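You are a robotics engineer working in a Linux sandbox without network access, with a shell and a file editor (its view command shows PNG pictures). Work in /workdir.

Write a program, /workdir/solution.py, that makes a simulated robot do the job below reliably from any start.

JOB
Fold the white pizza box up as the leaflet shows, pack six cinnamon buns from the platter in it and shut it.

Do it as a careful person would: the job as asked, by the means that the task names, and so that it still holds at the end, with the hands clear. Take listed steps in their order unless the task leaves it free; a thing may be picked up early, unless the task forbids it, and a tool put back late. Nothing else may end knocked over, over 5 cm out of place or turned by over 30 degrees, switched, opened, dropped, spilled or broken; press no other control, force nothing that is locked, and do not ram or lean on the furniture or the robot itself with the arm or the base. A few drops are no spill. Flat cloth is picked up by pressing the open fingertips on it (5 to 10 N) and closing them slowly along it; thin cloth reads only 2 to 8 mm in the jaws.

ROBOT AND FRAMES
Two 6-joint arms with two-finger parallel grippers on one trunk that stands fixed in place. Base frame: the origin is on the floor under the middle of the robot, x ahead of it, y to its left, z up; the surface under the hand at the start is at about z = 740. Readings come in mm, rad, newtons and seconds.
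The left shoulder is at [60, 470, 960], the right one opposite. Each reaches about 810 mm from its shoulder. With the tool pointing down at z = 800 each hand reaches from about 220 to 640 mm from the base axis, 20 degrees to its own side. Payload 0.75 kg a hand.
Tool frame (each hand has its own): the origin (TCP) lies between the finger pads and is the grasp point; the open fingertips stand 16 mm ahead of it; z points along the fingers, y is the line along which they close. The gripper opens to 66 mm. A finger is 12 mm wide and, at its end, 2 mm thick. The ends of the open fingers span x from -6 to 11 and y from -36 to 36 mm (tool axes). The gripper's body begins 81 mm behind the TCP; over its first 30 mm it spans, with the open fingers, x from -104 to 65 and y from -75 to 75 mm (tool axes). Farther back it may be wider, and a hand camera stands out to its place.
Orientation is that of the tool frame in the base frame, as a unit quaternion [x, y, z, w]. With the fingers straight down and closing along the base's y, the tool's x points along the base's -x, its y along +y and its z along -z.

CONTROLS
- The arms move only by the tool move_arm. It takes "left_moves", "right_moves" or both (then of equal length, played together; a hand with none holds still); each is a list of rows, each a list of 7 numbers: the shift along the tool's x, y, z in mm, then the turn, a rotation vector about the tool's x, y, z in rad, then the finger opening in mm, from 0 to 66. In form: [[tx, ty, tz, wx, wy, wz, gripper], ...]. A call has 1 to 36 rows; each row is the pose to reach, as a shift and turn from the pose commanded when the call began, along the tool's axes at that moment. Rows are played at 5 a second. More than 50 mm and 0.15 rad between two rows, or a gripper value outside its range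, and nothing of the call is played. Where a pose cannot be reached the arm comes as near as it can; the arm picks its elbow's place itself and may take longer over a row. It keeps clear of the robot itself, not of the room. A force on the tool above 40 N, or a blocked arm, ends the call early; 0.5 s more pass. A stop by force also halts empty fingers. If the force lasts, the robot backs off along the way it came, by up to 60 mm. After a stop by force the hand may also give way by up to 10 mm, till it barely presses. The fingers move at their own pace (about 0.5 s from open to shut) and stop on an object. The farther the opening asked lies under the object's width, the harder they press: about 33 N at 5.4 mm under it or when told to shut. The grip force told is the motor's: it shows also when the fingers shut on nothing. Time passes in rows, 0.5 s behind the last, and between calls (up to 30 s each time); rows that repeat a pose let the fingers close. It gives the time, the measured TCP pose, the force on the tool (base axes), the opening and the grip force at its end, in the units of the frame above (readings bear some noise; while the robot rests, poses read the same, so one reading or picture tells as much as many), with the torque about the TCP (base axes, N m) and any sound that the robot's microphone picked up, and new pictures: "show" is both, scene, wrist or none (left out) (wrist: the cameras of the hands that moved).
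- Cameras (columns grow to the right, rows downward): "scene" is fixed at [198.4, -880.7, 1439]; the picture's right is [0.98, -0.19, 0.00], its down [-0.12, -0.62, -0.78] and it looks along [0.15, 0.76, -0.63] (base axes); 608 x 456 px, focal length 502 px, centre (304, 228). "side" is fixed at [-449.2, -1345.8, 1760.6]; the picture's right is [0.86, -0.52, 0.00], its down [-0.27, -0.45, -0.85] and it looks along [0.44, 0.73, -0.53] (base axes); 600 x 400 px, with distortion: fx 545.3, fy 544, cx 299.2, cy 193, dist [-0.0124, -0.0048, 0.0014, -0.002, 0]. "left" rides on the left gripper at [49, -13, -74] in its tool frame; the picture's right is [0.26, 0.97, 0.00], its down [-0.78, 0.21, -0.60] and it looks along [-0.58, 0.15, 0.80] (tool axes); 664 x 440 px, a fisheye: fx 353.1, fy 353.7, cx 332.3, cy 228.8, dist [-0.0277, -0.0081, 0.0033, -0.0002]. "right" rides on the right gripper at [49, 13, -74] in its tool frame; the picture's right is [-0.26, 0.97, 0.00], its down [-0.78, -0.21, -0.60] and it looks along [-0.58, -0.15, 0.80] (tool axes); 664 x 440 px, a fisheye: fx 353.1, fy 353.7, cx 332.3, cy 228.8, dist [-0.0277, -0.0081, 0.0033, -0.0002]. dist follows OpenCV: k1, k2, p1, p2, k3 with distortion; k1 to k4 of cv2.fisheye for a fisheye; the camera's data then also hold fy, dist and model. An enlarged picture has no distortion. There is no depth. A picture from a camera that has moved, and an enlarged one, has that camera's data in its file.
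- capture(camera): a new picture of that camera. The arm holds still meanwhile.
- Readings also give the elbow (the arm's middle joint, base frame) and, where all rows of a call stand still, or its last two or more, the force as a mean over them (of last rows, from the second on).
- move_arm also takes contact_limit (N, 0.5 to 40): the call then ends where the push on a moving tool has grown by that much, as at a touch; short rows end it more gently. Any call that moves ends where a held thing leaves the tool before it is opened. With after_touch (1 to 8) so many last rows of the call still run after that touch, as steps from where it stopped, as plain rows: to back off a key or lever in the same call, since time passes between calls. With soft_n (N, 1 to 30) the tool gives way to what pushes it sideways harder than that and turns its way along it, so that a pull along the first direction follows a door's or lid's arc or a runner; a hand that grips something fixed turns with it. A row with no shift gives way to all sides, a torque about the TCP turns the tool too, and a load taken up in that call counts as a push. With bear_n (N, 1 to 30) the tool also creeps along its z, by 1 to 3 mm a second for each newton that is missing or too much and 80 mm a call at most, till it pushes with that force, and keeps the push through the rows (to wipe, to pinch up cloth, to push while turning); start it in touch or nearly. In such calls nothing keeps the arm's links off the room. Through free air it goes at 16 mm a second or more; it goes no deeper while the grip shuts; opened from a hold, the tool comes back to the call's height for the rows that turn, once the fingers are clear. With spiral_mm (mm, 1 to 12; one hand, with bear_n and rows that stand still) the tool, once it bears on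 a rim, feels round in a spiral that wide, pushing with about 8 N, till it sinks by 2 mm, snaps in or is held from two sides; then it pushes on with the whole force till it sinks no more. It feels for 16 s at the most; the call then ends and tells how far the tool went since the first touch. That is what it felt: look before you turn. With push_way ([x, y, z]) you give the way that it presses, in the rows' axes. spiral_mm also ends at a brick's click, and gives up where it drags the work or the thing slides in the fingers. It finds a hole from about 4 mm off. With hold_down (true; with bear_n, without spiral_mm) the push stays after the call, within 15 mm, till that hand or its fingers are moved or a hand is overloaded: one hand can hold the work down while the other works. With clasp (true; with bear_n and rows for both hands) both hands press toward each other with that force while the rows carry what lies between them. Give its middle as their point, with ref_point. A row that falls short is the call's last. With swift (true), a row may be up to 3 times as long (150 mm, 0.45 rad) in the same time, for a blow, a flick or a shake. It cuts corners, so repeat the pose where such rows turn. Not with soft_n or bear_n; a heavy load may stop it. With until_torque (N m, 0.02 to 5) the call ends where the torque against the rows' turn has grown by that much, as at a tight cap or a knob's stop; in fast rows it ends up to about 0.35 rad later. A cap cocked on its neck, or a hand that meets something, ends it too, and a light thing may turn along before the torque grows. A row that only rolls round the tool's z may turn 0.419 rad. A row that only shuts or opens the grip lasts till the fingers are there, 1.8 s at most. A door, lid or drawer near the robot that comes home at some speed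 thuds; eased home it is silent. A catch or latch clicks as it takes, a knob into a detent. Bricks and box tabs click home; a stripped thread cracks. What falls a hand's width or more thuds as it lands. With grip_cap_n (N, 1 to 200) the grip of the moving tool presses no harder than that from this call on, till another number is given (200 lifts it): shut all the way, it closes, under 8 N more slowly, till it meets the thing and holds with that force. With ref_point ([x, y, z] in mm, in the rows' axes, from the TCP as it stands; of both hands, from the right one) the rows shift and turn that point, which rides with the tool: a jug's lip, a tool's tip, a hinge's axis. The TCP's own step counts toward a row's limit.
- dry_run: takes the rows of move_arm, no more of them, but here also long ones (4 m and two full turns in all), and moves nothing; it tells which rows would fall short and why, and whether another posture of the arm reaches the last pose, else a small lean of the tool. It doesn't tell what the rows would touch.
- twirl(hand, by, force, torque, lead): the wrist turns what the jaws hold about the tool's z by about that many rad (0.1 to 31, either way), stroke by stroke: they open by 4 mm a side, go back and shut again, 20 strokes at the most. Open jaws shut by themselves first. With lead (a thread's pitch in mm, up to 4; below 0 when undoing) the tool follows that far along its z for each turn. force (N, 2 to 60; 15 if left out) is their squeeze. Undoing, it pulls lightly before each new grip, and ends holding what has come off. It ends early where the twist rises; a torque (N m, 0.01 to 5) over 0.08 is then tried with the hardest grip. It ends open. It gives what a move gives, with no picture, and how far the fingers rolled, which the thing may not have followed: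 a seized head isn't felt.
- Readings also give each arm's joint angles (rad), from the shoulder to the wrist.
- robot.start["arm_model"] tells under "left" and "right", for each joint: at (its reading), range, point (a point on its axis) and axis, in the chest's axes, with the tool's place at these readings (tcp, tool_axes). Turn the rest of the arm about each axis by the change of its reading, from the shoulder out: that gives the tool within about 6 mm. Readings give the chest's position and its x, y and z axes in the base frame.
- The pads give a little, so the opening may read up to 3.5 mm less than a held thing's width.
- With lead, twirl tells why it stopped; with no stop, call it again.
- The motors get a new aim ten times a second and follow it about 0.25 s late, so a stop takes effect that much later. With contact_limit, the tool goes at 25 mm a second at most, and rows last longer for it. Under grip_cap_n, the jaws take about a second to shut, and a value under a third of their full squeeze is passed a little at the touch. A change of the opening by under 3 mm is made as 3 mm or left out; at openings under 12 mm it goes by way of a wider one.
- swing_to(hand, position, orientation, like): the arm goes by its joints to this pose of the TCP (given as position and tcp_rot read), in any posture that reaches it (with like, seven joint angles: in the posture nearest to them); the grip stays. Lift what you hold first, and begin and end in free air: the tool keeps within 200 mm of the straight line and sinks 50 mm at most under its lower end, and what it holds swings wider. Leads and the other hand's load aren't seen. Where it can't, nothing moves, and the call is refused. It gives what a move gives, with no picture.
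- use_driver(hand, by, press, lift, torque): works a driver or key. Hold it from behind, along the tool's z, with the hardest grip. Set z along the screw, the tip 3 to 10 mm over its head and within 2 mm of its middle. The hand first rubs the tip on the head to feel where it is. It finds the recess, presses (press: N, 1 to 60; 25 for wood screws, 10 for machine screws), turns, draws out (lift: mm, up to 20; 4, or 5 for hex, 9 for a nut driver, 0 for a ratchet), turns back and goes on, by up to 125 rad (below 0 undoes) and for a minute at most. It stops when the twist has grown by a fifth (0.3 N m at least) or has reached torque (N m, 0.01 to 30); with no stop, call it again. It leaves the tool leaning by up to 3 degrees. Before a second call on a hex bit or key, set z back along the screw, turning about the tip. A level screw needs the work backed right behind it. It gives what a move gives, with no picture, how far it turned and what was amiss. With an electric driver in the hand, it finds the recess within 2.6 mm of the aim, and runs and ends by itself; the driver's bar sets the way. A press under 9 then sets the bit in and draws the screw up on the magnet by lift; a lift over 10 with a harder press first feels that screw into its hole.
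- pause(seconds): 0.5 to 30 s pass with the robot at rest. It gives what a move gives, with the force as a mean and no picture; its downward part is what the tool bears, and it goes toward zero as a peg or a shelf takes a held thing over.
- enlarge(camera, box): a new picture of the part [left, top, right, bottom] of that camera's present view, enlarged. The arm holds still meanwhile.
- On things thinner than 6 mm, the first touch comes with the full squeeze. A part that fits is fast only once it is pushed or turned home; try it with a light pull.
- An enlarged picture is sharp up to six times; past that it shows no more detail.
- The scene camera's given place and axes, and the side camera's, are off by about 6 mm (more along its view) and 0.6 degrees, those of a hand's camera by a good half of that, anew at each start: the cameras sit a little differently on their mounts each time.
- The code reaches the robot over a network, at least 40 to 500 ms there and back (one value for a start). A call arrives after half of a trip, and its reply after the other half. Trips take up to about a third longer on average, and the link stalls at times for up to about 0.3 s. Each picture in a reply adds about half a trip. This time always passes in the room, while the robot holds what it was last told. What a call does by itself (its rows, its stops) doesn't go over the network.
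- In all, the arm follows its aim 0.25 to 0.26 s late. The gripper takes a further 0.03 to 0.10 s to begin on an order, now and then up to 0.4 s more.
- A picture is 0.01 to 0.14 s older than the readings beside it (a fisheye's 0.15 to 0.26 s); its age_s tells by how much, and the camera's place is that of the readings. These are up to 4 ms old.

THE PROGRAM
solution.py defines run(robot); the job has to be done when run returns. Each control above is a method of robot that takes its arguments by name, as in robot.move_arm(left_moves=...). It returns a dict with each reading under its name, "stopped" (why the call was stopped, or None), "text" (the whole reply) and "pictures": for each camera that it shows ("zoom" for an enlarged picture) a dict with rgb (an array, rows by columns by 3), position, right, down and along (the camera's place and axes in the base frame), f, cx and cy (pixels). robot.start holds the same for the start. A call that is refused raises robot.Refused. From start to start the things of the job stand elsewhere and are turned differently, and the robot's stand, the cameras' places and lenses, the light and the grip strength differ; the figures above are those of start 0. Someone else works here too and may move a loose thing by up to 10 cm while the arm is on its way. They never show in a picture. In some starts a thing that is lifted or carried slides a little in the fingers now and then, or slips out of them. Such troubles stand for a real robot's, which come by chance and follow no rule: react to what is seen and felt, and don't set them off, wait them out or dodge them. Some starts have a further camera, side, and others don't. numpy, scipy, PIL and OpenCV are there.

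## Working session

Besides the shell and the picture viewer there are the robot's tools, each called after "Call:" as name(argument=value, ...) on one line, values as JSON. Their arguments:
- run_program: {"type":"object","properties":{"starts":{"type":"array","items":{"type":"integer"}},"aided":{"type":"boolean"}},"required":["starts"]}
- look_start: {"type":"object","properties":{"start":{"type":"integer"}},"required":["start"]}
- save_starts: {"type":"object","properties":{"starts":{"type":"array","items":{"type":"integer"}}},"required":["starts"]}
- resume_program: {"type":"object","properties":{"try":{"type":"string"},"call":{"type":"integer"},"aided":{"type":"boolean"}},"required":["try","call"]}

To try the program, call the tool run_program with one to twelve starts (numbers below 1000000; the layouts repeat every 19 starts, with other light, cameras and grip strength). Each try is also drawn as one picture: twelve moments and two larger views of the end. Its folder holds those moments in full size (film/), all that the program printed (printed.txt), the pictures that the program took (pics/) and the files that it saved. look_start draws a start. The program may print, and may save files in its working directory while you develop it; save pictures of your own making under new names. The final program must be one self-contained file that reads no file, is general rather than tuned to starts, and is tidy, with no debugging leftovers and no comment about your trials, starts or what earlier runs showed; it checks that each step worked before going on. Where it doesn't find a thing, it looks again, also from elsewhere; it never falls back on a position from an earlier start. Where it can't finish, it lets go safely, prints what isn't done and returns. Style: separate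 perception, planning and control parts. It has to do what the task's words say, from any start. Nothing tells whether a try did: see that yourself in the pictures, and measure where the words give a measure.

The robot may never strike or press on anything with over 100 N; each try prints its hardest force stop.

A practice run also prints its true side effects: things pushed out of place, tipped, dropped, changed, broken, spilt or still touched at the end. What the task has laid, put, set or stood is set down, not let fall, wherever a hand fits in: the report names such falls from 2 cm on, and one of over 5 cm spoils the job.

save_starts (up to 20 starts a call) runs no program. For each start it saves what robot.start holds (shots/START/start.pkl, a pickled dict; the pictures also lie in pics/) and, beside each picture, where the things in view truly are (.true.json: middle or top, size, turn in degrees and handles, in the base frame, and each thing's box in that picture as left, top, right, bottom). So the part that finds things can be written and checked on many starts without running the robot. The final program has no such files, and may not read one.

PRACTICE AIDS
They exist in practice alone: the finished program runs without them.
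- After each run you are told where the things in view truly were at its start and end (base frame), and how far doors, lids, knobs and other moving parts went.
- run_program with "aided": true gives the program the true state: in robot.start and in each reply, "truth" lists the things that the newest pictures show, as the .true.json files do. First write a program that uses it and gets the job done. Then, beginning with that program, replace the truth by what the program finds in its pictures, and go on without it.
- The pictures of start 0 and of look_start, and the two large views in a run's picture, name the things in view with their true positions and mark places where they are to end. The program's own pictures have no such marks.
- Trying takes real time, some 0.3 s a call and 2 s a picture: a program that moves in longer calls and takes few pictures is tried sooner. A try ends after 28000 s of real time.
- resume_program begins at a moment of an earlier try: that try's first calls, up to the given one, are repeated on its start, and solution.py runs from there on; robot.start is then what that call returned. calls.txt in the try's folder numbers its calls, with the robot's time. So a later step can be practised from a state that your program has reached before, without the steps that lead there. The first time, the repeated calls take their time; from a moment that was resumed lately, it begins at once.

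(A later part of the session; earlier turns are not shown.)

```bash
cd /workdir && cat dev/x_shut314.py && cat dev/h.py
```

```text
import sys; sys.path.insert(0,'/workdir/dev')
from h import *
spy()
def carry(arm,path,opening):
    before = path[0] @ pose([0, 0, -45])
    arm.travel(raised(before, np.clip(TABLE + 280 - before[2, 3], 0, 60)), opening); arm.move(before); arm.settle(1.5); arm.move(path[0]); arm.grip(0, grip_cap_n=16)
    for k in range(1,len(path),8): arm.play(path[k:k+8]); st(arm,'   row %d lean %.0f'%(k+7,np.degrees(np.arctan2(-arm.pose[1,2],-arm.pose[2,2]))))
    arm.grip(36); arm.move(arm.goal @ pose([0, 0, -50])); st(arm,'  let go')
final.carry_lid=carry
def run(robot):
    st0=pickle.load(open('/workdir/shots/314/start.pkl','rb'))
    robot.start.setdefault('pictures',{})
    for k,v in st0['pictures'].items(): robot.start['pictures'].setdefault(k,v)
    J=revived(robot,'119_start314'); R=J.robot
    for c in ('scene','left'): log(c,angles(R.capture(camera=c)))
    common={**LOCKED,'left lid wing':90.,'right lid wing':90.,'left back ear':90.,'right back ear':90.,'back wall':26.,'lid':0.,'lid flap':42.}
    J.box=R.truth().bent({**common,**{k:v for k,v in R.known.items() if k in common}}); J.frame=J.box.frame
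    try:
        J.park(J.left); J.look_at_lid(); J.lift_lid(OPEN); J.box=J.box.bent(Lid.RAISED); J.look_at_lid(); log(show(J.box)); J.park(J.right)
        J.shut()
    except Exception: log(traceback.format_exc())
"""dev harness: logging proxy + checkpoints around final.py"""
import sys,pickle,time,traceback,os
sys.path.insert(0,'/workdir/dev')
import final
from final import *
np.set_printoptions(suppress=True,precision=1,linewidth=170)
LOG=open('log.txt','w')
def log(*a): print(*a,file=LOG,flush=True)
def short(n): return ''.join(w[0] for w in n.split())
def angles(r):
    o=[]
    for t in r.get('truth') or []:
        n=t['name']
        if n=='white pizza box': o.append('[%.0f %.0f %.0f %.0f t%s]'%(*t['centre'],(t['yaw']%360)-180,t['tilt']))
        elif 'now' in t and abs(t['now'])>1.5: o.append('%s %.0f'%(short(n[16:]),t['now']))
    return ' '.join(o[:1]+sorted(o[1:]))
def show(b): return None if b is None else '[%.1f %.1f %.1f] '%(b.x,b.y,b.yaw)+' '.join(sorted('%s %.0f'%(short(n),a) for n,a in b.angles.items() if abs(a)>1.5))
class Proxy:
    verbose=False
    def __init__(s,robot,n=0):
        Proxy.me=s;s._r=robot;s.n=n;s.start=robot.start;s.Refused=robot.Refused;s.last=robot.start;s.known={};s.note(robot.start)
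    def note(s,r):
        s.last=r; s.t=r.get('t',getattr(s,'t',0))
        for t in r.get('truth') or []:
            if t['name']=='white pizza box': s.known['box']=t
            elif 'now' in t: s.known[t['name'][16:]]=t['now']
    def truth(s):
        t=s.known['box']; return Box(t['centre'][0],t['centre'][1],t['yaw']%360-180,{h:s.known.get(h,0.) for h in HINGES})
    def __getattr__(s,k):
        f=getattr(s._r,k)
        def g(**kw):
            s.n+=1; r=f(**kw); s.note(r)
            snd=[l for l in r['text'].split('\n') if 'ound' in l or 'heard' in l]
            oor=[str(x)+':'+str(r[x])[:160] for x in r if 'reach' in x]
            if oor: log('  OOR',s.n,*oor)
            if k=='move_arm' and (s.verbose or r['stopped'] or snd):
                h='left' if 'left_moves' in kw else 'right'
                log('  .',s.n,h[0],'t%.0f'%r['t'],'F%.0f,%.0f,%.0f'%tuple(r[h+'_force']),'g',r[h+'_finger_gap'],r[h+'_grasp_force'],(r['stopped'] or '')[:100],snd or '',angles(r))
            return r
        return g
def tips(A):
    T=A.pose;g=A.gap/2
    return 'h%.1f,%.1f'%tuple((T@[TIP_X,y,16,1])[2]-740 for y in (-g,g))
def st(A,tag=''):
    r=A.reading; log(tag,A.side[0],'t%.0f'%r['t'],'e%.0f,%.0f,%.0f'%tuple(A.pose[:3,3]-A.goal[:3,3]),'F%.0f,%.0f,%.0f'%tuple(r[A.side+'_force']),'g',A.gap,r[A.side+'_grasp_force'],angles(r))
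SC={}
def zoom(robot,X,half=110,cam='scene'):
    if cam not in SC: SC[cam]=robot.capture(camera=cam)['pictures'][cam]
    p=SC[cam]
    d=np.array(X)-p['position']; z=d@p['along']; q=np.array([p['f']*(d@p['right'])/z+p['cx'],p['f']*(d@p['down'])/z+p['cy']]); w=half*p['f']/z
    H,W=p['rgb'].shape[:2]; q=np.clip(q,[w,w*.75],[W-w,H-w*.75])
    r=robot.enlarge(camera=cam,box=[int(q[0]-w),int(q[1]-w*.75),int(q[0]+w),int(q[1]+w*.75)]); log('   zoom',angles(r)); return r
class P(pickle.Pickler):
    def persistent_id(s,o): return 'robot' if isinstance(o,Proxy) else None
def stages(robot,init,L,stop=None):
    t=robot.start.get('t',0); robot=Proxy(robot)
    key=lambda r:'/workdir/dev/ck/%.1f_%.1f_%.1f.pkl'%(r['t'],r['right_position'][0],r['left_position'][0])
    if t>0.5:
        import glob; num=lambda f:np.array(f.split('/')[-1][:-4].split('_'),float); f=min(glob.glob('/workdir/dev/ck/[0-9]*_*.pkl'),key=lambda f:abs(num(f)-num(key(robot.start)))@[3,1,1])
        u=pickle.Unpickler(open(f,'rb')); u.persistent_load=lambda _:robot
        J,robot.n,robot.known,last=u.load(); [setattr(A,'unsure',getattr(A,'unsure',False)) for A in (J.left,J.right)]; i=[n for n,_ in L].index({'square':'fw'}.get(last,last))+1
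    else: J=init(robot); i=0
    for name,f in L[i:]:
        log('==',name); t0=time.time()
        try: f(J)
        except Exception:
            log(''.join(traceback.format_exc().splitlines(True)[-7:])); zoom(robot,robot.truth().frame[:3,3],220); return
        r=robot.pause(seconds=0.5)
        P(open(key(r),'wb')).dump((J,robot.n,robot.known,name)); log('CKPT',name,'call',robot.n,'t%.0f'%r['t'],'real %.0f'%(time.time()-t0),angles(r))
        if name==stop: break
def spy():
    """log what the job sees beside the truth"""
    def wrap(cls,name,after=None,before=None):
        f=getattr(cls,name)
        def g(*a,**k):
            if before: before(*a,**k)
            r=f(*a,**k)
            if after: after(r,*a,**k)
            return r
        setattr(cls,name,g)
    def looked(r,J,arm,*a,**k):
        T=J.robot.truth(); b=J.box; seen={t['name'][16:] for t in J.robot.last.get('truth') or []}
        d=' '.join('%s %.0f/%.0f'%(short(n),b.angles[n],T.angles[n]) for n in HINGES if n in seen and (abs(b.angles[n]-T.angles[n])>3.5 or (a and n in a[0])))
        if not a and max(abs(b.x-T.x),abs(b.y-T.y))<6 and all(abs(b.angles[n]-T.angles[n])<7 for n in HINGES if n in seen): return
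        log('look',J.robot.n,arm.side[0],'t%.0f'%J.robot.t,'[%.0f %.0f %.0f] d%.0f,%.0f,%.0f'%(T.x,T.y,T.yaw,b.x-T.x,b.y-T.y,b.yaw-T.yaw),'z%.1f a%.1f,%.1f'%(J.frame[2,3]-740,*np.degrees(J.frame[2,:2])),d)
    wrap(Job,'look',looked)
    def tb(r,pictures,box,*a):
        R=Proxy.me; f='look%04d.pkl'%R.n
        if r is None: log('   LOST',R.n)
        if not os.path.exists(f): pickle.dump(([(p.data,p.place,p.fingers) for p in pictures],box,a,R.truth()),open(f,'wb'))
    wrap(final,'track_box',tb)
    def lk(r,pictures,guesses):
        R=Proxy.me; T=R.truth(); pickle.dump(([(p.data,p.place,p.fingers) for p in pictures],guesses,T),open('lid%04d.pkl'%R.n,'wb'))
        log('likeliest',R.n,'d%.0f,%.0f'%(r.x-T.x,r.y-T.y),*['%.0f/%.0f'%(r.angles[n],T.angles[n]) for n in ('back wall','lid','lid flap')])
    wrap(final,'likeliest',lk)
    def pic(r,s,data,place=None,fingers=()): s.data=data; s.fingers=fingers
    wrap(Picture,'__init__',pic)
    wrap(final,'drag',before=lambda arm,f,sh:log('drag',sh))
    wrap(final,'slide_by_side',before=lambda arm,side,f,g:log('slide',side,g[:2,3],'%.0f'%np.degrees(np.arctan2(g[1,0],g[0,0]))))
    wrap(final,'touch_down',lambda r,arm,*a,**k:log('   down','e%.1f,%.1f,%.1f'%tuple(arm.pose[:3,3]-arm.goal[:3,3]),'F%.0f'%arm.reading[arm.side+'_force'][2],tips(arm)))
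    wrap(Pinch,'let_go',before=lambda s:log('   top tilt %.0f g %.0f'%(s.tilt,s.arm.gap),' '.join('%s %.0f'%(short(n),s.arm.robot.known.get(n,-99)) for n in [s.crease.name])))
    rh=Arm.rest_here
    def rest(s):
        if hasattr(s,'aim') and s.error()>8: log('   rezero',s.side[0],'%.0f,%.0f,%.0f'%tuple(s.pose[:3,3]-s.goal[:3,3]))
        rh(s)
    Arm.rest_here=rest
    pl=Arm.play
    def play(s,poses,grips=None,push=(0,0,0),**k):
        pl(s,poses,grips,push,**k)
        if np.shape(push)==(7,3): st(s,'   pressed')
    Arm.play=play
    def tbuns(J): return np.reshape([t['centre']+[t['tilt']] for t in J.robot.last.get('truth') or [] if t['name']=='cinnamon bun'],(-1,4))
    def buns(r,J,picture,*a):
        T=tbuns(J); o=[]
        for b in r:
            d=T[:,:2]-b[:2]; k=np.linalg.norm(d,axis=1).argmin() if len(T) else None
            o.append('?%.0f,%.0f'%tuple(b[:2]) if k is None or np.linalg.norm(d[k])>20 else '%.0f,%.0f'%tuple(-d[k]))
        o=['%d/%d'%(len(r),len(T))]+[x for x in o if x[0]=='?' or np.hypot(*map(float,x.split(',')))>8]+['TILT%.0f,%.0f,%.0f,t%.0f'%tuple(t) for t in T if t[3]>5]
        if len(o)>1: log('  buns',J.robot.n,'t%.0f'%J.robot.t,*o)
        pickle.dump((picture.data,picture.place,picture.fingers,T),open('buns%03d.pkl'%J.robot.n,'wb'))
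    wrap(Job,'buns_in',buns)
    wrap(final,'move_bun',lambda r,arm,*a:st(arm,'  moved %s'%r))
    wrap(final,'holds_bun',lambda r,arm:st(arm,'  grip'))
    wrap(Job,'packed_buns',lambda r,*a:log('packed',*['%.0f,%.0f'%tuple(b) for b in r]))
    def gripping(s,o,**k):
        if k.get('grip_cap_n')==BUN_GRIP:
            T=np.reshape([t['centre'] for t in s.robot.last.get('truth') or [] if t['name']=='cinnamon bun'],(-1,3)); c=carry(s.pose,Packing.HELD)
            st(s,'  at bun '+('d%.0f,%.0f,%.0f'%tuple(c-T[np.linalg.norm(T-c,axis=1).argmin()]) if len(T) else ''))
    wrap(Arm,'grip',before=gripping)
    wrap(Shutting,'bend_flap',before=lambda s,*a:st(s.right,'  backstop uvh %.0f,%.0f,%.0f'%tuple(s.right.tips_in(s.right_frame,-1))))
    def led(r,s,points,*a,**k):
        T=s.left.robot.truth(); f=lambda A,k:'%.0f,%.0f'%tuple(A.tips_in(T.frame,k)[1:])
        log('    lead',s.left.robot.n,'to %.0f,%.0f'%tuple(points[-1]),'L',f(s.left,1),f(s.left,-1),'R',f(s.right,1),f(s.right,-1),'F%.0f,%.0f'%tuple(s.left.reading['left_force'][1:]),'y%.0f yaw%.0f'%(T.y,T.yaw),'bw %.0f l %.0f lf %.0f'%tuple(T.angles[n] for n in ('back wall','lid','lid flap')),'t%s'%s.left.robot.known['box']['tilt'])
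    wrap(Shutting,'lead',led)
    wrap(Job,'retire',before=lambda J:log('RETIRE'))
    for cls,names in ((WallLock,('stand_up','roll','steady','seat')),(Shutting,('swing_over','bend_flap','tuck','press_home'))):
        for n in names: wrap(cls,n,lambda r,s,*a,n=n:st(s.left,'  %s %s'%(n,r)))
    def pressed(r,s,tool,forces=0):
        T=s.right.robot.truth(); log('    press',forces,'e%.0f,%.0f,%.0f'%tuple(s.right.pose[:3,3]-tool[:3,3]),'uvh %.0f,%.0f,%.1f'%tuple(s.right.tips_in(T.frame)),'F%.0f'%s.right.reading['right_force'][2],'L%.0f,%.0f'%tuple(s.left.tips_in(T.frame)[1:]),'g',s.left.gap,'wt %.0f iw %.0f'%(T.angles['wall top'],T.angles['inner wall']))
    wrap(WallLock,'press',lambda r,s,tool,f:f<=16 and pressed(r,s,tool,f)); wrap(WallLock,'press_hard',pressed)
    wrap(Job,'close_in_on',lambda r,J,b,*a:r is None and log('  bun gone',b))
    tr=Arm.travel
    def travel(s,*a,**k):
        tr(s,*a,**k)
        if np.linalg.norm(s.pose[:3,3]-s.goal[:3,3])>8: log('   miss',s.side[0],'%.0f,%.0f,%.0f'%tuple(s.pose[:3,3]-s.goal[:3,3]))
    Arm.travel=travel
    wrap(Job,'is_shut',lambda r,J:log('is_shut',r,'%.0f+%.0f'%(J.box.angles['back wall'],J.box.angles['lid']),angles(J.robot.last)))
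    wrap(final,'carry_lid',lambda r,arm,*a:st(arm,'  raised'))
    wrap(final,'calibrate',lambda r,arms,*a:log('cal',show(r[0]),r[1],*[np.degrees(A.offsets) for A in arms]))

NAMES='survey clear sides ears roll fw lock bears wings flap lid pack shut'.split()
def whole(robot,stop=None,pre={}):
    def one(J,k):
        if NAMES[k] in pre: pre[NAMES[k]](J)
        J.persist(J.steps()[k][1])
    stages(robot,Job,[(n,lambda J,k=k:one(J,k)) for k,n in enumerate(NAMES)]+[('end',Job.retire)],stop)

def revived(robot,run,angles={}):
    """a Job at a resumed moment of an unaided try"""
    robot=Proxy(robot); J=Job(robot); cal,J.room=pickle.load(open('/workdir/dev/ck/cal%s.pkl'%run,'rb'))
    st0=pickle.load(open('/workdir/shots/%s/start.pkl'%run.split('start')[1],'rb'))
    for A in (J.left,J.right):
        A.given_mount=np.linalg.inv(pose(st0[A.side+'_position'],Rotation.from_quat(st0[A.side+'_tcp_rot']).as_matrix()))@given_place(st0['pictures'][A.side])
        A.set_calibration(*cal[A.side]); A.rest_here()
    return J

def sabotage(plan):
    """plan: one word per go at the lid: swing (abort after the swing), bend (abort after bending the flap), press (press without a tuck), go (let the flap go too early)"""
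    plan=list(plan); now=[None]
    init,bend,let=Shutting.__init__,Shutting.bend_flap,Shutting.let_flap_go
    def i(s,*a):
        init(s,*a); now[0]=plan.pop(0) if plan else None; log('-- go',now[0],angles(s.left.robot.last))
    def b(s,*a):
        if now[0]=='swing': raise Stopped('sabotage')
        if now[0]=='press':
            s.lead([(60,190),(48,150),(48,110),(48,90)],58,20,finger=-1); s.press_home(); raise Stopped('sabotage')
        r=bend(s,*a)
        if now[0]=='bend': raise Stopped('sabotage')
        return r
    def l(s,line):
        if now[0]=='go': s.lead([(49,h) for h in (88,92,96,96,96)],(33,38,44,51,58),(39,34,28,24,20),finger=-1)
        else: let(s,line)
    Shutting.__init__,Shutting.bend_flap,Shutting.let_flap_go=i,b,l
```

```bash
cd /workdir && cat src/c_planning.py
```

```text
# ======================================================================================
# Planning
# ======================================================================================

ACROSS = rot_z(90) @ DOWN               # fingers down, closing along x
CLEAR = 110.0                           # fingertips this far above the card pass over the walls
PARKED = {"left": pose([340, 200, 1030], rot_x(-38) @ rot_z(-90) @ DOWN),       # its camera overlooks the box
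          "right": pose([310, -540, 1040], DOWN)}


def view_pose(arm, target, rotation, height, ahead=16):
    """Tool pose whose camera is `height` over the table and has the target `ahead` degrees off the fingers' line."""
    ray = rotation @ [-sin(ahead), 0, cos(ahead)]
    camera = np.array([*target[:2], TABLE]) + ray * height / ray[2]
    tool = pose(camera - rotation @ arm.mount[:3, 3], rotation)
    tool[0, 3] = np.clip(tool[0, 3], 285, 450)
    for _ in range(40):
        if not arm.kinematics.reaches(tool):
            tool[:2, 3] += 10 * unit(arm.kinematics.shoulder[:2] - tool[:2, 3])
    return tool


def calibration_views(arm, box):
    """Poses that show the blank from many directions, so that each joint's offset tells."""
    views = {"right": ((0, 0, 0, 360, 14), (-25, -15, -15, 290, 12), (0, 0, -15, 260, 14), (45, 25, 0, 300, 14),
                       (90, 0, -22, 300, 20), (90, 0, 0, 330, 20), (90, 0, 0, 230, 25)),
             "left": ((-90, 0, 0, 380, 30), (-120, -10, -10, 330, 25), (-90, 0, -20, 330, 20),
                      (-50, 0, -15, 330, 22), (-30, -25, -10, 280, 20), (0, -35, 0, 330, 12))}[arm.side]
    target = carry(box.frame, [0, 60 if arm.side == "left" else 0, 0])
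    return [view_pose(arm, target, rot_z(yaw) @ rot_x(side) @ rot_y(lean) @ DOWN, height, ahead)
            for yaw, side, lean, height, ahead in views]


def tips_at(first, second, roll=0.0):
    """Tool pose and opening that put the two fingertips on two points, the tool's y pointing toward +v."""
    first, second = np.array(first, float), np.array(second, float)
    across = unit(second - first) * np.sign(second[1] - first[1])
    along = unit([0, 0, -1] + across * across[2])
    rotation = np.stack([np.cross(across, along), across, along], 1) @ rot_y(roll)
    return tool_pose(np.eye(4), (first + second) / 2, rotation), np.linalg.norm(second - first)


def raised(tool, height):
    return pose([0, 0, height]) @ tool


class Crease:
    """A crease that is worked with one fingertip on the card beside it and the other on the flap's edge.

    Card springs back, so a flap is raised in several goes and at last folded over to `overfold`
    and, if `pressed`, pressed down there.
    """

    def __init__(self, name, middle, inward, length, goal, overfold=None, pressed=False, flip=False, panels=(),
                 insets=(7, 14), tilt=54):
        self.name, self.length, self.goal, self.overfold, self.pressed = name, length, goal, overfold, pressed
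        self.frame, self.panels = pose([*middle, CARD], rot_z(inward)), [name, *panels]
        self.insets, self.tilt = insets, tilt
        self.rotation, self.inner_finger = rot_z(-90 if flip else 90) @ DOWN, 0.5 if flip else -0.5

    def angle(self, box):
        return box.angles[self.name] + (box.angles["wall top"] if self.name == "inner wall" else 0)

    def overhang(self, box):
        """How far beyond the crease the flap reaches."""
        return -carry(np.linalg.inv(box.frame @ self.frame), box.corners(self.panels))[:, 0].min()

    def hand(self, inset, tilt, gap, height=0.0, lean=0.0):
        rotation = rot_y(tilt) @ self.rotation @ rot_y(np.interp(tilt, (6, 26), (0, lean)))
        return tool_pose(self.frame, [inset, 0, height], rotation, self.inner_finger * gap)

    def side_lean(self, arm, frame, inset):
        """The least lean along the crease that keeps the wrist bent while the hand rocks."""
        def pitch(lean):
            least = min(arm.kinematics.inverse(frame @ self.hand(inset, tilt, 40, 0, lean))[4] for tilt in range(0, 55, 3))
            return min(least, Kinematics.LEAST_PITCH)

        return max((0, 6, -6, 12, -12, 18, -18), key=pitch)

    def tilt_of(self, tool):
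        inward = self.frame[:3, :3].T @ tool[:3, 1] * self.inner_finger
        return np.degrees(np.arctan2(-inward[2], inward[0]))

    def key_poses(self):
        return [self.hand(7, -2.5, OPEN), self.hand(7, self.tilt, 55), self.hand(self.length - 5, 40, 30)]


SIDES = [Crease("left side", (HALF_WIDTH, 0), 180, WALL, 82, 148, pressed=True, flip=True),
         Crease("right side", (-HALF_WIDTH, 0), 0, WALL, 82, 148, pressed=True)]
ROLL = Crease("inner wall", (-16, 147), -90, 50.5, 84, 160, insets=(2, 2))
FRONT_WALL = Crease("front wall", (-16, HALF_DEPTH), -90, 61, 13, panels=["wall top", "inner wall"], tilt=45)
WINGS = [Crease("left lid wing", (LID_HALF_WIDTH, -236), 180, 45.2, 86, 172, flip=True),
         Crease("right lid wing", (-LID_HALF_WIDTH, -236), 0, 45.2, 86, 172)]
FLAP = Crease("lid flap", (-16, LID_HINGE - LID_DEPTH), 90, 45, 33, flip=True)      # its spring holds the lid shut


class Ear:
    """A front ear is swept inward by one fingertip, which circles the other one as that presses on the base."""

    PIVOT, SIDE_AFTER = (15, -43), 70.0       # the sweep leaves the side leaning outward
    SWEEP = [(-23, 10), (-10, 17), (0, 20), (14, 19), (25, 8), (30, -8), (33, -22), (32, -34)]
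    RETURN = [(32, -34), (33, -28), (33, -21), (32, -14), (31, -7), (30, 0), (28, 7), (26, 14)]

    def __init__(self, hand):
        self.name, self.sign = f"{hand} front ear", 1 if hand == "left" else -1
        self.middle, self.side = np.array([70 * self.sign, 75, 0]), SIDES[hand == "right"]

    def hand(self, tip):
        """Tool pose and opening with the sweeping fingertip so far inside the side and beyond the ear's crease."""
        def point(inside, beyond, height):
            return self.sign * (HALF_WIDTH - inside), 83.7 + beyond, CARD + height

        return tips_at(point(*self.PIVOT, 0), point(*tip, 0.06 * np.linalg.norm(np.subtract(tip, self.PIVOT))))

    def path(self):
        sweep = [tip for a, b in zip(self.SWEEP, self.SWEEP[1:]) for tip in np.linspace(a, b, 4)[1:]]
        return [self.hand(tip) for tip in sweep + self.RETURN]

    def key_poses(self):
        return [self.hand(tip)[0] for tip in self.SWEEP[::2] + self.SWEEP[-1:]]


class BackEar:
    """A back ear is swept in by the closed fingertips, while the other hand presses on the base."""

    HOLD = tool_pose(np.eye(4), [-5, 30, CARD + 1], rot_x(-22) @ DOWN @ rot_y(-15))
    RADIUS, HEIGHT = 40.0, 34.0

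    def __init__(self, hand):
        self.name, self.sign = f"{hand} back ear", 1 if hand == "left" else -1

    def hand(self, angle):
        point = [self.sign * (HALF_WIDTH - self.RADIUS * sin(angle)), -83.7 - self.RADIUS * cos(angle), self.HEIGHT]
        return tool_pose(np.eye(4), point, rot_x(15) @ DOWN)

    def path(self, end):
        angles = (*range(-30, 131, 10), *np.linspace(137, end, 4), *[end] * 4, *range(142, 50, -12))
        return [self.hand(angle) for angle in angles]

    def key_poses(self):
        return [self.hand(angle) for angle in (-35, 90, 155)]


FRONT_EARS, BACK_EARS = [Ear("right"), Ear("left")], [BackEar("right"), BackEar("left")]


class RollOver:
    """The left hand's way of standing the front wall up and rolling the inner wall down over the ears."""

    ACROSS_AT, LEANS, MIDDLE = -5.0, (38.0, 55.0), 83.5
    HOLD = tool_pose(np.eye(4), [-15, -25, CARD], rot_x(30) @ DOWN, -5)
    ROLLED, RIDGE = {**LOCKED, "wall top": 58.0, "inner wall": 121.0, "left side": 88.0, "right side": 88.0}, 81.5

    @staticmethod
    def sprung(box):
        """The box after the wall has sprung back. The wall top keeps a bend if the inner wall has ever been down."""
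        return box.bent({"front wall": 54.0, "wall top": 31.0 if box.angles["wall top"] > 25 else 6.0, "inner wall": 82.0,
                         "left side": 82.0, "right side": 82.0, "left front ear": 86.0, "right front ear": 86.0})

    @classmethod
    def hand(cls, outer, inner):
        """Tool pose and opening for the fingertips' (v, height) outside and inside the wall."""
        lean = np.degrees(np.arctan2(inner[1] - outer[1], outer[0] - inner[0]))
        return tips_at([cls.ACROSS_AT, *inner], [cls.ACROSS_AT, *outer], np.interp(lean, (5, 35), (-25, 0)))

    @classmethod
    def behind_wall(cls, angle, radius):
        outer = np.array([HALF_DEPTH + 1 + radius * cos(angle) + CARD / 2, CARD / 2 + radius * sin(angle)])
        lean = np.interp(angle, (15, 50), cls.LEANS)
        return cls.hand(outer, outer + OPEN * np.array([-cos(lean), sin(lean)]))

    @classmethod
    def approach(cls, wall):
        return cls.behind_wall(max(7, wall - 15), 62)[0]

    @classmethod
    def raising(cls, wall):
        """Up behind the wall, and with the inner finger onto the inner wall, just beside the ridge."""
        start = max(8, wall - 14)
        return ([cls.behind_wall(start, 54)]
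                + [cls.behind_wall(angle, 47 - angle / 18) for angle in range(10, 91, 16) if angle > start]
                + [cls.hand((89, height), inner) for height, *inner in ((42, 58, 90), (41, 66, 80), (40, 72, 70), (40, 74, 65))])

    @classmethod
    def clamp(cls):
        return cls.hand((88.3, 39), (74, 63))

    @classmethod
    def rolling(cls):
        """The inner fingertip slides away from the ridge as it presses, and so draws the wall top over."""
        tips = ((31, 64, 52), (27, 60, 46), (23, 57, 40), (21, 57, 34), (20, 60, 29), (19, 65, 24), (19, 71, 21), (19, 77, 20))
        return [cls.hand((86.5, height), inner) for height, *inner in tips]

    @staticmethod
    def squaring(sign):
        """The right hand's pose astride a side, and the opening that stands the side upright. It leans off the robot."""
        lean, opening = (3, 0) if sign > 0 else (16, 9)
        return tool_pose(np.eye(4), [sign * (HALF_WIDTH - 1 - opening / 3), -45, 24],
                         rot_y(-sign * lean) @ rot_x(15) @ ACROSS), opening

    @staticmethod
    def astride(v, height, lean=0.0):
        """The left hand's fingertips on both sides of the doubled wall."""
        return tool_pose(np.eye(4), [-27, v, height], rot_x(lean) @ DOWN @ rot_y(-25))

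    @staticmethod
    def on_ridge(v, left_at=-27):
        """The right hand's closed fingertips on the wall top, with their edges across it, and clear of the left hand."""
        return tool_pose(np.eye(4), [np.clip(left_at + 107, 80, 90), v, 58], rot_y(18) @ ACROSS)

    @classmethod
    def key_poses(cls, left, right):
        return ([(left, tool) for tool in (cls.approach(0), cls.rolling()[-1][0], cls.astride(cls.MIDDLE, 5))]
                + [(right, tool) for tool in (cls.HOLD, cls.squaring(1)[0], cls.squaring(-1)[0], cls.on_ridge(cls.RIDGE))])


class Lid:
    """The right hand's ways of raising the back wall and shutting the lid, while the left one holds the front wall.

    Points are (v, height) in the box frame. A hand with a positive lean lies toward the front.
    """

    SHUT = {"back wall": 88.0, "lid": 93.0, "lid flap": 86.0, "left lid wing": 89.0, "right lid wing": 89.0}
    RAISED = {"back wall": 35.0, "lid": 3.0}
    OPEN_STATES = [{"back wall": wall, "lid": lid, "lid flap": flap}       # in which a failed go may leave it
                   for wall, lid, flap in ((4, 8, 60), (16, 43, 49), (44, 4, 46), (43, 32, 43), (44, 30, 58),
                                           (48, 51, 56), (49, 54, 15), (66, 55, 60), (85, 69, 62), (87, 82, 90))]
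    OVER = 58.0         # the lid's angle at which its flap is bent in
    BEND = 124.0        # how far the hand turns the flap beforehand, so that it then bends more readily than the lid

    @staticmethod
    def slope(box):
        """How steeply the lid's far edge is seen from the foot of the back wall."""
        return box.angles["back wall"] + 0.75 * box.angles["lid"]

    @staticmethod
    def point(wall, lid, along, inside=0.0):
        """The point so far along the lid from its crease, and so far to its inner side."""
        slope = wall + lid
        return np.array([-HALF_DEPTH + (LID_HINGE + HALF_DEPTH) * cos(wall) - along * cos(slope) + inside * sin(slope),
                         CARD / 2 - (LID_HINGE + HALF_DEPTH) * sin(wall) + along * sin(slope) + inside * cos(slope)])

    @staticmethod
    def hand(point, lean, finger=0.0):
        return tool_pose(np.eye(4), [0, *point], rot_x(-lean) @ DOWN, finger)

    @classmethod
    def by_flap(cls, wall, lid, flap):
        """Tool pose with the flap between the fingers."""
        return cls.hand(cls.point(wall, lid, LID_DEPTH + 22 * cos(flap), 22 * sin(flap)), wall + lid + flap - 90)

    @classmethod
    def raising(cls, box):
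        """The flap's way to be bent well over, then up until the back wall stands, and back to where it will rest."""
        wall, lid, flap = (box.angles[name] for name in ("back wall", "lid", "lid flap"))
        stages = np.array([(wall, lid, min(flap + 10, 126 - wall - lid)), (12, 10, cls.BEND), (20, 0, 55),
                           (90, 0, 37), (90, 10, 35), (50, min(lid, 36), 46)])
        return [cls.by_flap(*angles) for start, end in zip(stages, stages[1:])
                for angles in np.linspace(start, end, int(abs(end - start).max() / 5) + 2)]

    @staticmethod
    def needs_raising(box):
        """Whether a lid that has sprung open lies too low to get behind, or would give way before its flap does."""
        wall, lid, flap = (box.angles[name] for name in ("back wall", "lid", "lid flap"))
        return wall + lid < 20 or (wall + lid < 114 and flap < 47)

    @classmethod
    def from_behind(cls, slope):
        """Tool pose and opening with the front finger on the lid; at last the other one stands behind the back wall."""
        wall, lid = min(slope, 90), max(slope - 90, 0)
        tip = cls.point(wall, lid, np.interp(lid, (0, 45, 52, 58), (138, 50, 50, 55)), -CARD / 2)
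        lean = np.interp(lid, (0, 58, 80), (-50, -40, -22))
        backstop = (tip[0] + HALF_DEPTH + CARD / 2) / cos(lean)
        gap = np.interp(lid, (52, 58), (OPEN, min(OPEN, backstop)))
        return cls.hand(tip, lean, gap / 2), gap

    @classmethod
    def astride_crease(cls, wall, lid, along):
        """Tool pose and opening with the front finger on the lid, and the other one where it stops the upright wall."""
        lean = np.interp(along, (12, 50), (-52, -40))
        gap = (cls.point(90, lid, along, -CARD / 2)[0] + HALF_DEPTH + CARD / 2) / cos(lean)
        return cls.hand(cls.point(wall, lid, along, -CARD / 2), lean, gap / 2), gap

    @classmethod
    def way_to_crease(cls, wall, lid):
        """Tool poses and openings that lift an overhanging lid by its edge, and then follow it down."""
        stages = ((lid - 10, 138), (78 - wall, 138), (78 - wall, 26))
        return [(cls.hand(cls.point(wall, *stage), -52, 6), 12.0)
                for leg in zip(stages, stages[1:]) for stage in np.linspace(*leg, 8)]

    @classmethod
    def swing(cls, box):
        """The right hand's way to bring the lid over, and the lid's angle after it.

        A lid that has kept a bend would only bend on under the finger, so that one is pushed close to its crease.
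        """
        wall, lid = box.angles["back wall"], box.angles["lid"]
        if lid < 15:
            return [cls.from_behind(slope) for slope in (*np.arange(cls.slope(box) - 8, 148, 5), 148, 148)], cls.OVER
        over = np.clip(wall + lid - 90, cls.OVER, 70)
        walls = (*np.arange(max(wall - 10, 12), 88, 6), 90)
        return ((cls.way_to_crease(wall, lid) if wall + lid < 70 else [])
                + [cls.astride_crease(angle, lid + 6 * (lid < cls.OVER), 12) for angle in walls]
                + [cls.astride_crease(90, over, along) for along in (20, 28, 36, 43, 50, 50)]), over

    @classmethod
    def on_flap(cls, lid, flap):
        """The point of the flap's outer face on which the left hand pushes."""
        return cls.point(90, lid, LID_DEPTH + 26 * cos(flap) + CARD / 2 * sin(flap), 26 * sin(flap) - CARD / 2 * cos(flap))

    @classmethod
    def bending(cls, lid, flap):
        """The left hand's way onto the flap, and on with it until it points inside the front wall."""
        met, over = (lid, flap + 4), max(lid, cls.OVER)
        stages = [*np.linspace((lid, 22), met, 4), *np.linspace(met, (over, 70 + 2.4 * (over - cls.OVER)), 5)[1:]]
        return [cls.on_flap(*stage) for stage in stages]

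    @classmethod
    def key_poses(cls, left, right):
        return ([(left, tool) for tool in (ON_RIDGE, cls.hand((120, 175), 42), cls.hand((73, 48), 22))]
                + [(right, tool) for tool in (cls.by_flap(0, 0, 50), cls.by_flap(90, 10, 35), cls.from_behind(148)[0])])


class Packing:
    """Where the buns go, and how the left hand holds them: leaning, for reach, with its camera on the lower side."""

    SLOTS = np.array([(58, -38), (-58, -38), (0, -38), (58, 22), (-58, 22), (0, 22)], float)
    LIMITS = np.array([(-64, -52), (64, 42)], float)        # of a bun's middle, so that the lid's flaps pass it
    HELD = np.array([TIP_X, 0, 9])
    FINGERS = np.array([(x + widening * up, s * (BUN_RADIUS + 3.7 + 0.46 * up), TIP_Z - up) for up in range(0, 65, 4)
                        for x, widening in ((8.8, 0.19), (3.8, 0), (-1.3, -0.35)) for s in (-1, 1)])
    BODY = np.array([(x, y, -68) for x in (35, 63) for y in (-27, 1)] + [(65, y, -81) for y in (-40, 0, 40)]
                    + [(x, y, -81) for x in (-20, 20) for y in (-75, 75)] + [(-104, y, -81) for y in (-30, 30)])

    @classmethod
    def hand(cls, point, yaw, lean, tilt=0.0):
        """Tool pose that holds a bun with the middle of its underside at a point."""
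        rotation = rot_z(yaw) @ rot_y(tilt) @ rot_x(-lean) @ rot_z(-90) @ DOWN
        return pose(np.add(point, [0, 0, BUN_HEIGHT / 2]) - rotation @ cls.HELD, rotation)

    @classmethod
    def ease(cls, arm, tool):
        return min(arm.kinematics.ease(tool), carry(tool, cls.BODY)[:, 0].min() - Room.STAND_TOP)

    @staticmethod
    def off_buns(points, buns, floor):
        """The least distance of the points from the buns."""
        beside = np.linalg.norm(points[:, None, :2] - buns, axis=-1) - BUN_RADIUS
        return np.maximum(beside, points[:, 2:] - floor - BUN_HEIGHT).min(initial=np.inf)

    @classmethod
    def grasp(cls, arm, point, others, leans=(24, 30, 36, 42)):
        """The yaw and lean at which to take a bun on the table or the platter, or to set it down there."""
        toward = arm.kinematics.shoulder - point

        def score(option):
            tool = cls.hand(point, *option)
            ease = min(cls.ease(arm, tool @ pose([0, 0, -back])) for back in (0, 110))
            return min(ease, 8) + min(cls.off_buns(carry(tool, cls.FINGERS), others, point[2]), 12) - option[1] / 6

        yaws = np.degrees(np.arctan2(-toward[0], toward[1])) + np.array([0, -15, 15, -30, 30, -45, 45, -60, -75])
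        return max(itertools.product(yaws, leans), key=score)

    @staticmethod
    def next_bun(arm, buns, misses):
        """The nearest bun goes first, as the hand leans over its place to take the others, unless it is missed twice."""
        return buns[np.linalg.norm(buns - arm.kinematics.shoulder, axis=1).argsort()[misses // 2 % len(buns)]]

    @classmethod
    def next_place(cls, arm, frame, packed, held_at):
        """Tool pose that sets a bun, held at this lean, in the next free place between the packed ones (u, v)."""
        def room(place):
            return np.linalg.norm(packed - place, axis=1).min(initial=np.inf) - 2 * BUN_RADIUS

        slot = max(cls.SLOTS, key=lambda place: min(room(place), -15))
        places = np.clip(slot + Grid((-20, 21), (-20, 21), 4).xy.reshape(-1, 2), *cls.LIMITS)
        places = sorted(places, key=lambda place: np.linalg.norm(place - slot) - 3 * min(room(place), 6))[:5]

        def score(option):
            place, yaw, lean, tilt = option
            tool = cls.hand([*place, CARD], yaw, lean, tilt)
            u, v, height = (points := carry(tool, np.vstack([cls.FINGERS, cls.BODY]))).T
            off_walls = np.maximum(np.min([100 - abs(u), 78 - v, v + 81], 0), height - 57).min()
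            return (min(off_walls, 4) + min(cls.off_buns(points, packed, CARD), 2) + 2 * min(room(place), 5)
                    + 2 * min(cls.ease(arm, frame @ tool), 3) - 0.4 * np.linalg.norm(place - slot)
                    - 0.2 * np.hypot(lean - held_at, tilt))

        options = itertools.product(places, range(-30, 46, 15), range(16, 41, 4), (-8, -4, 0, 4, 8))
        place, yaw, lean, tilt = max(options, key=score)
        return frame @ cls.hand([*place, CARD + BUN_RADIUS * sin(np.hypot(lean - held_at, tilt))], yaw, lean, tilt)

    @classmethod
    def key_poses(cls):
        return [cls.hand([*cls.SLOTS[0], CARD], 25, 32), cls.hand([*cls.SLOTS[1], CARD], -10, 30, 6)]

    @staticmethod
    def free_spot(platter, buns):
        """The spot on the platter that lies farthest from its buns."""
        half = PLATTER / 2 - BUN_RADIUS - 15
        spots = carry(platter, Grid(*[(-h, h + 1) for h in half], 5).points(PLATTER_TOP - TABLE).reshape(-1, 3))
        return max(spots, key=lambda spot: np.linalg.norm(buns - spot[:2], axis=1).min(initial=np.inf))


def handle(side):
    """Tool pose, in the box frame, that holds a standing side between the fingers."""
    return tool_pose(np.eye(4), [HALF_WIDTH if side == "left side" else -HALF_WIDTH, 0, 24], ACROSS)


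ON_RIDGE = tool_pose(np.eye(4), [0, 66, 57], rot_x(-56) @ DOWN)     # the closed fingers lie across the front wall
DRAG = tool_pose(np.eye(4), [0, -40, CARD], ACROSS)


class Room:
    """Tells how much space the box and the hands have at any place on the table."""

    STAND_FOOT, STAND_TOP = 125.0, 182.0        # the robot's stand ends at these x
    HAND = np.array([(x, y, -81) for x in (-104, -20, 65) for y in (-75, 0, 75)]
                    + [(x, y, -200) for x in (-40, 40) for y in (-40, 40)] + [(4, -45, 0), (4, 45, 0)])

    def __init__(self, standing, platter):
        self.standing, self.to_standing = standing, self.distances(standing)
        self.set_platter(platter)

    def set_platter(self, platter):
        self.platter, self.to_anything = platter, self.distances(self.standing | platter_holds(platter, WORK_AREA.xy))

    @staticmethod
    def distances(mask):
        outside, inside = (cv2.distanceTransform(np.uint8(m), cv2.DIST_L2, 5) for m in (~mask, mask))
        return np.minimum(outside - inside, 100) * WORK_AREA.step

    def margins(self, places, box, hands):
        """The least clearance of the card and of the (arm, pose in the box frame) pairs at each (x, y, yaw)."""
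        places = np.atleast_2d(places)

        def placed(points):
            flat = (points[:, 0] + 1j * points[:, 1]) * np.exp(1j * np.radians(places[:, 2:]))
            return np.stack([flat.real + places[:, :1], flat.imag + places[:, 1:2]], -1)

        def clearance(points, distances, edge):
            xy = placed(points)
            cells = np.clip(np.round(WORK_AREA.cells(xy)).astype(int), 0, np.subtract(distances.shape[::-1], 1))
            return np.minimum(distances[cells[..., 1], cells[..., 0]], xy[..., 0] - edge).min(1, initial=np.inf)

        outline = cv2.convexHull(np.float32(box.moved(0, 0, 0).corners()[:, :2]))[:, 0]
        outline = np.concatenate([np.linspace(a, b, int(np.linalg.norm(b - a) / 40) + 1, endpoint=False)
                                  for a, b in zip(outline, np.roll(outline, -1, 0))])
        margins = [clearance(outline, self.to_anything, self.STAND_FOOT)]
        for arm, tool in hands:
            points, wrist = carry(tool, self.HAND), carry(tool, [[0, 0, -Kinematics.HAND]])
            reach = np.linalg.norm(placed(wrist)[:, 0] - arm.kinematics.shoulder[:2], axis=1)
            commanded = carry(tool @ arm.misreading(box.frame @ tool), self.HAND[:9])
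            margins += [clearance(points[points[:, 2] < 45], self.to_anything, self.STAND_FOOT),
                        clearance(points, self.to_standing, 0), placed(commanded)[..., 0].min(1) - self.STAND_TOP,
                        Kinematics.REACH - np.hypot(reach, TABLE + wrist[0, 2] - arm.kinematics.shoulder[2])]
        return np.min(margins, 0)

    def margin(self, box, hands):
        return self.margins([box.x, box.y, box.yaw], box, hands)[0]

    def best_place(self, box, hands, mover, may_turn, later=()):
        """The roomiest place for the hands' work, and if possible for later work, that the mover can slide the box to."""
        here = np.array([box.x, box.y, box.yaw])
        yaws = np.r_[box.yaw, np.arange(-16, 17, 4)] if may_turn else [box.yaw]
        places = np.array(list(itertools.product(np.arange(300, 521, 6), np.arange(-300, -20, 6), yaws)), float)
        tightest = np.min([self.margins(here + share * (places - here), box, [mover])
                           for share in (0.15, 0.35, 0.6, 0.8, 1)], 0)
        places = np.vstack([here, places[tightest > min(2, self.margin(box, [mover]) - 2)]])
        margins = self.margins(places, box, hands)
        scores = (np.minimum(margins, 12) + np.minimum(margins, 28) + 0.6 * np.clip(self.margins(places, box, later), -10, 20)
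                  - 0.02 * np.linalg.norm((places - here)[:, :2], axis=1) - 0.04 * abs(places[:, 1] + 200)
                  - 0.7 * abs(places[:, 2]))
        return box.moved(*places[scores.argmax()]), scores.max()
```

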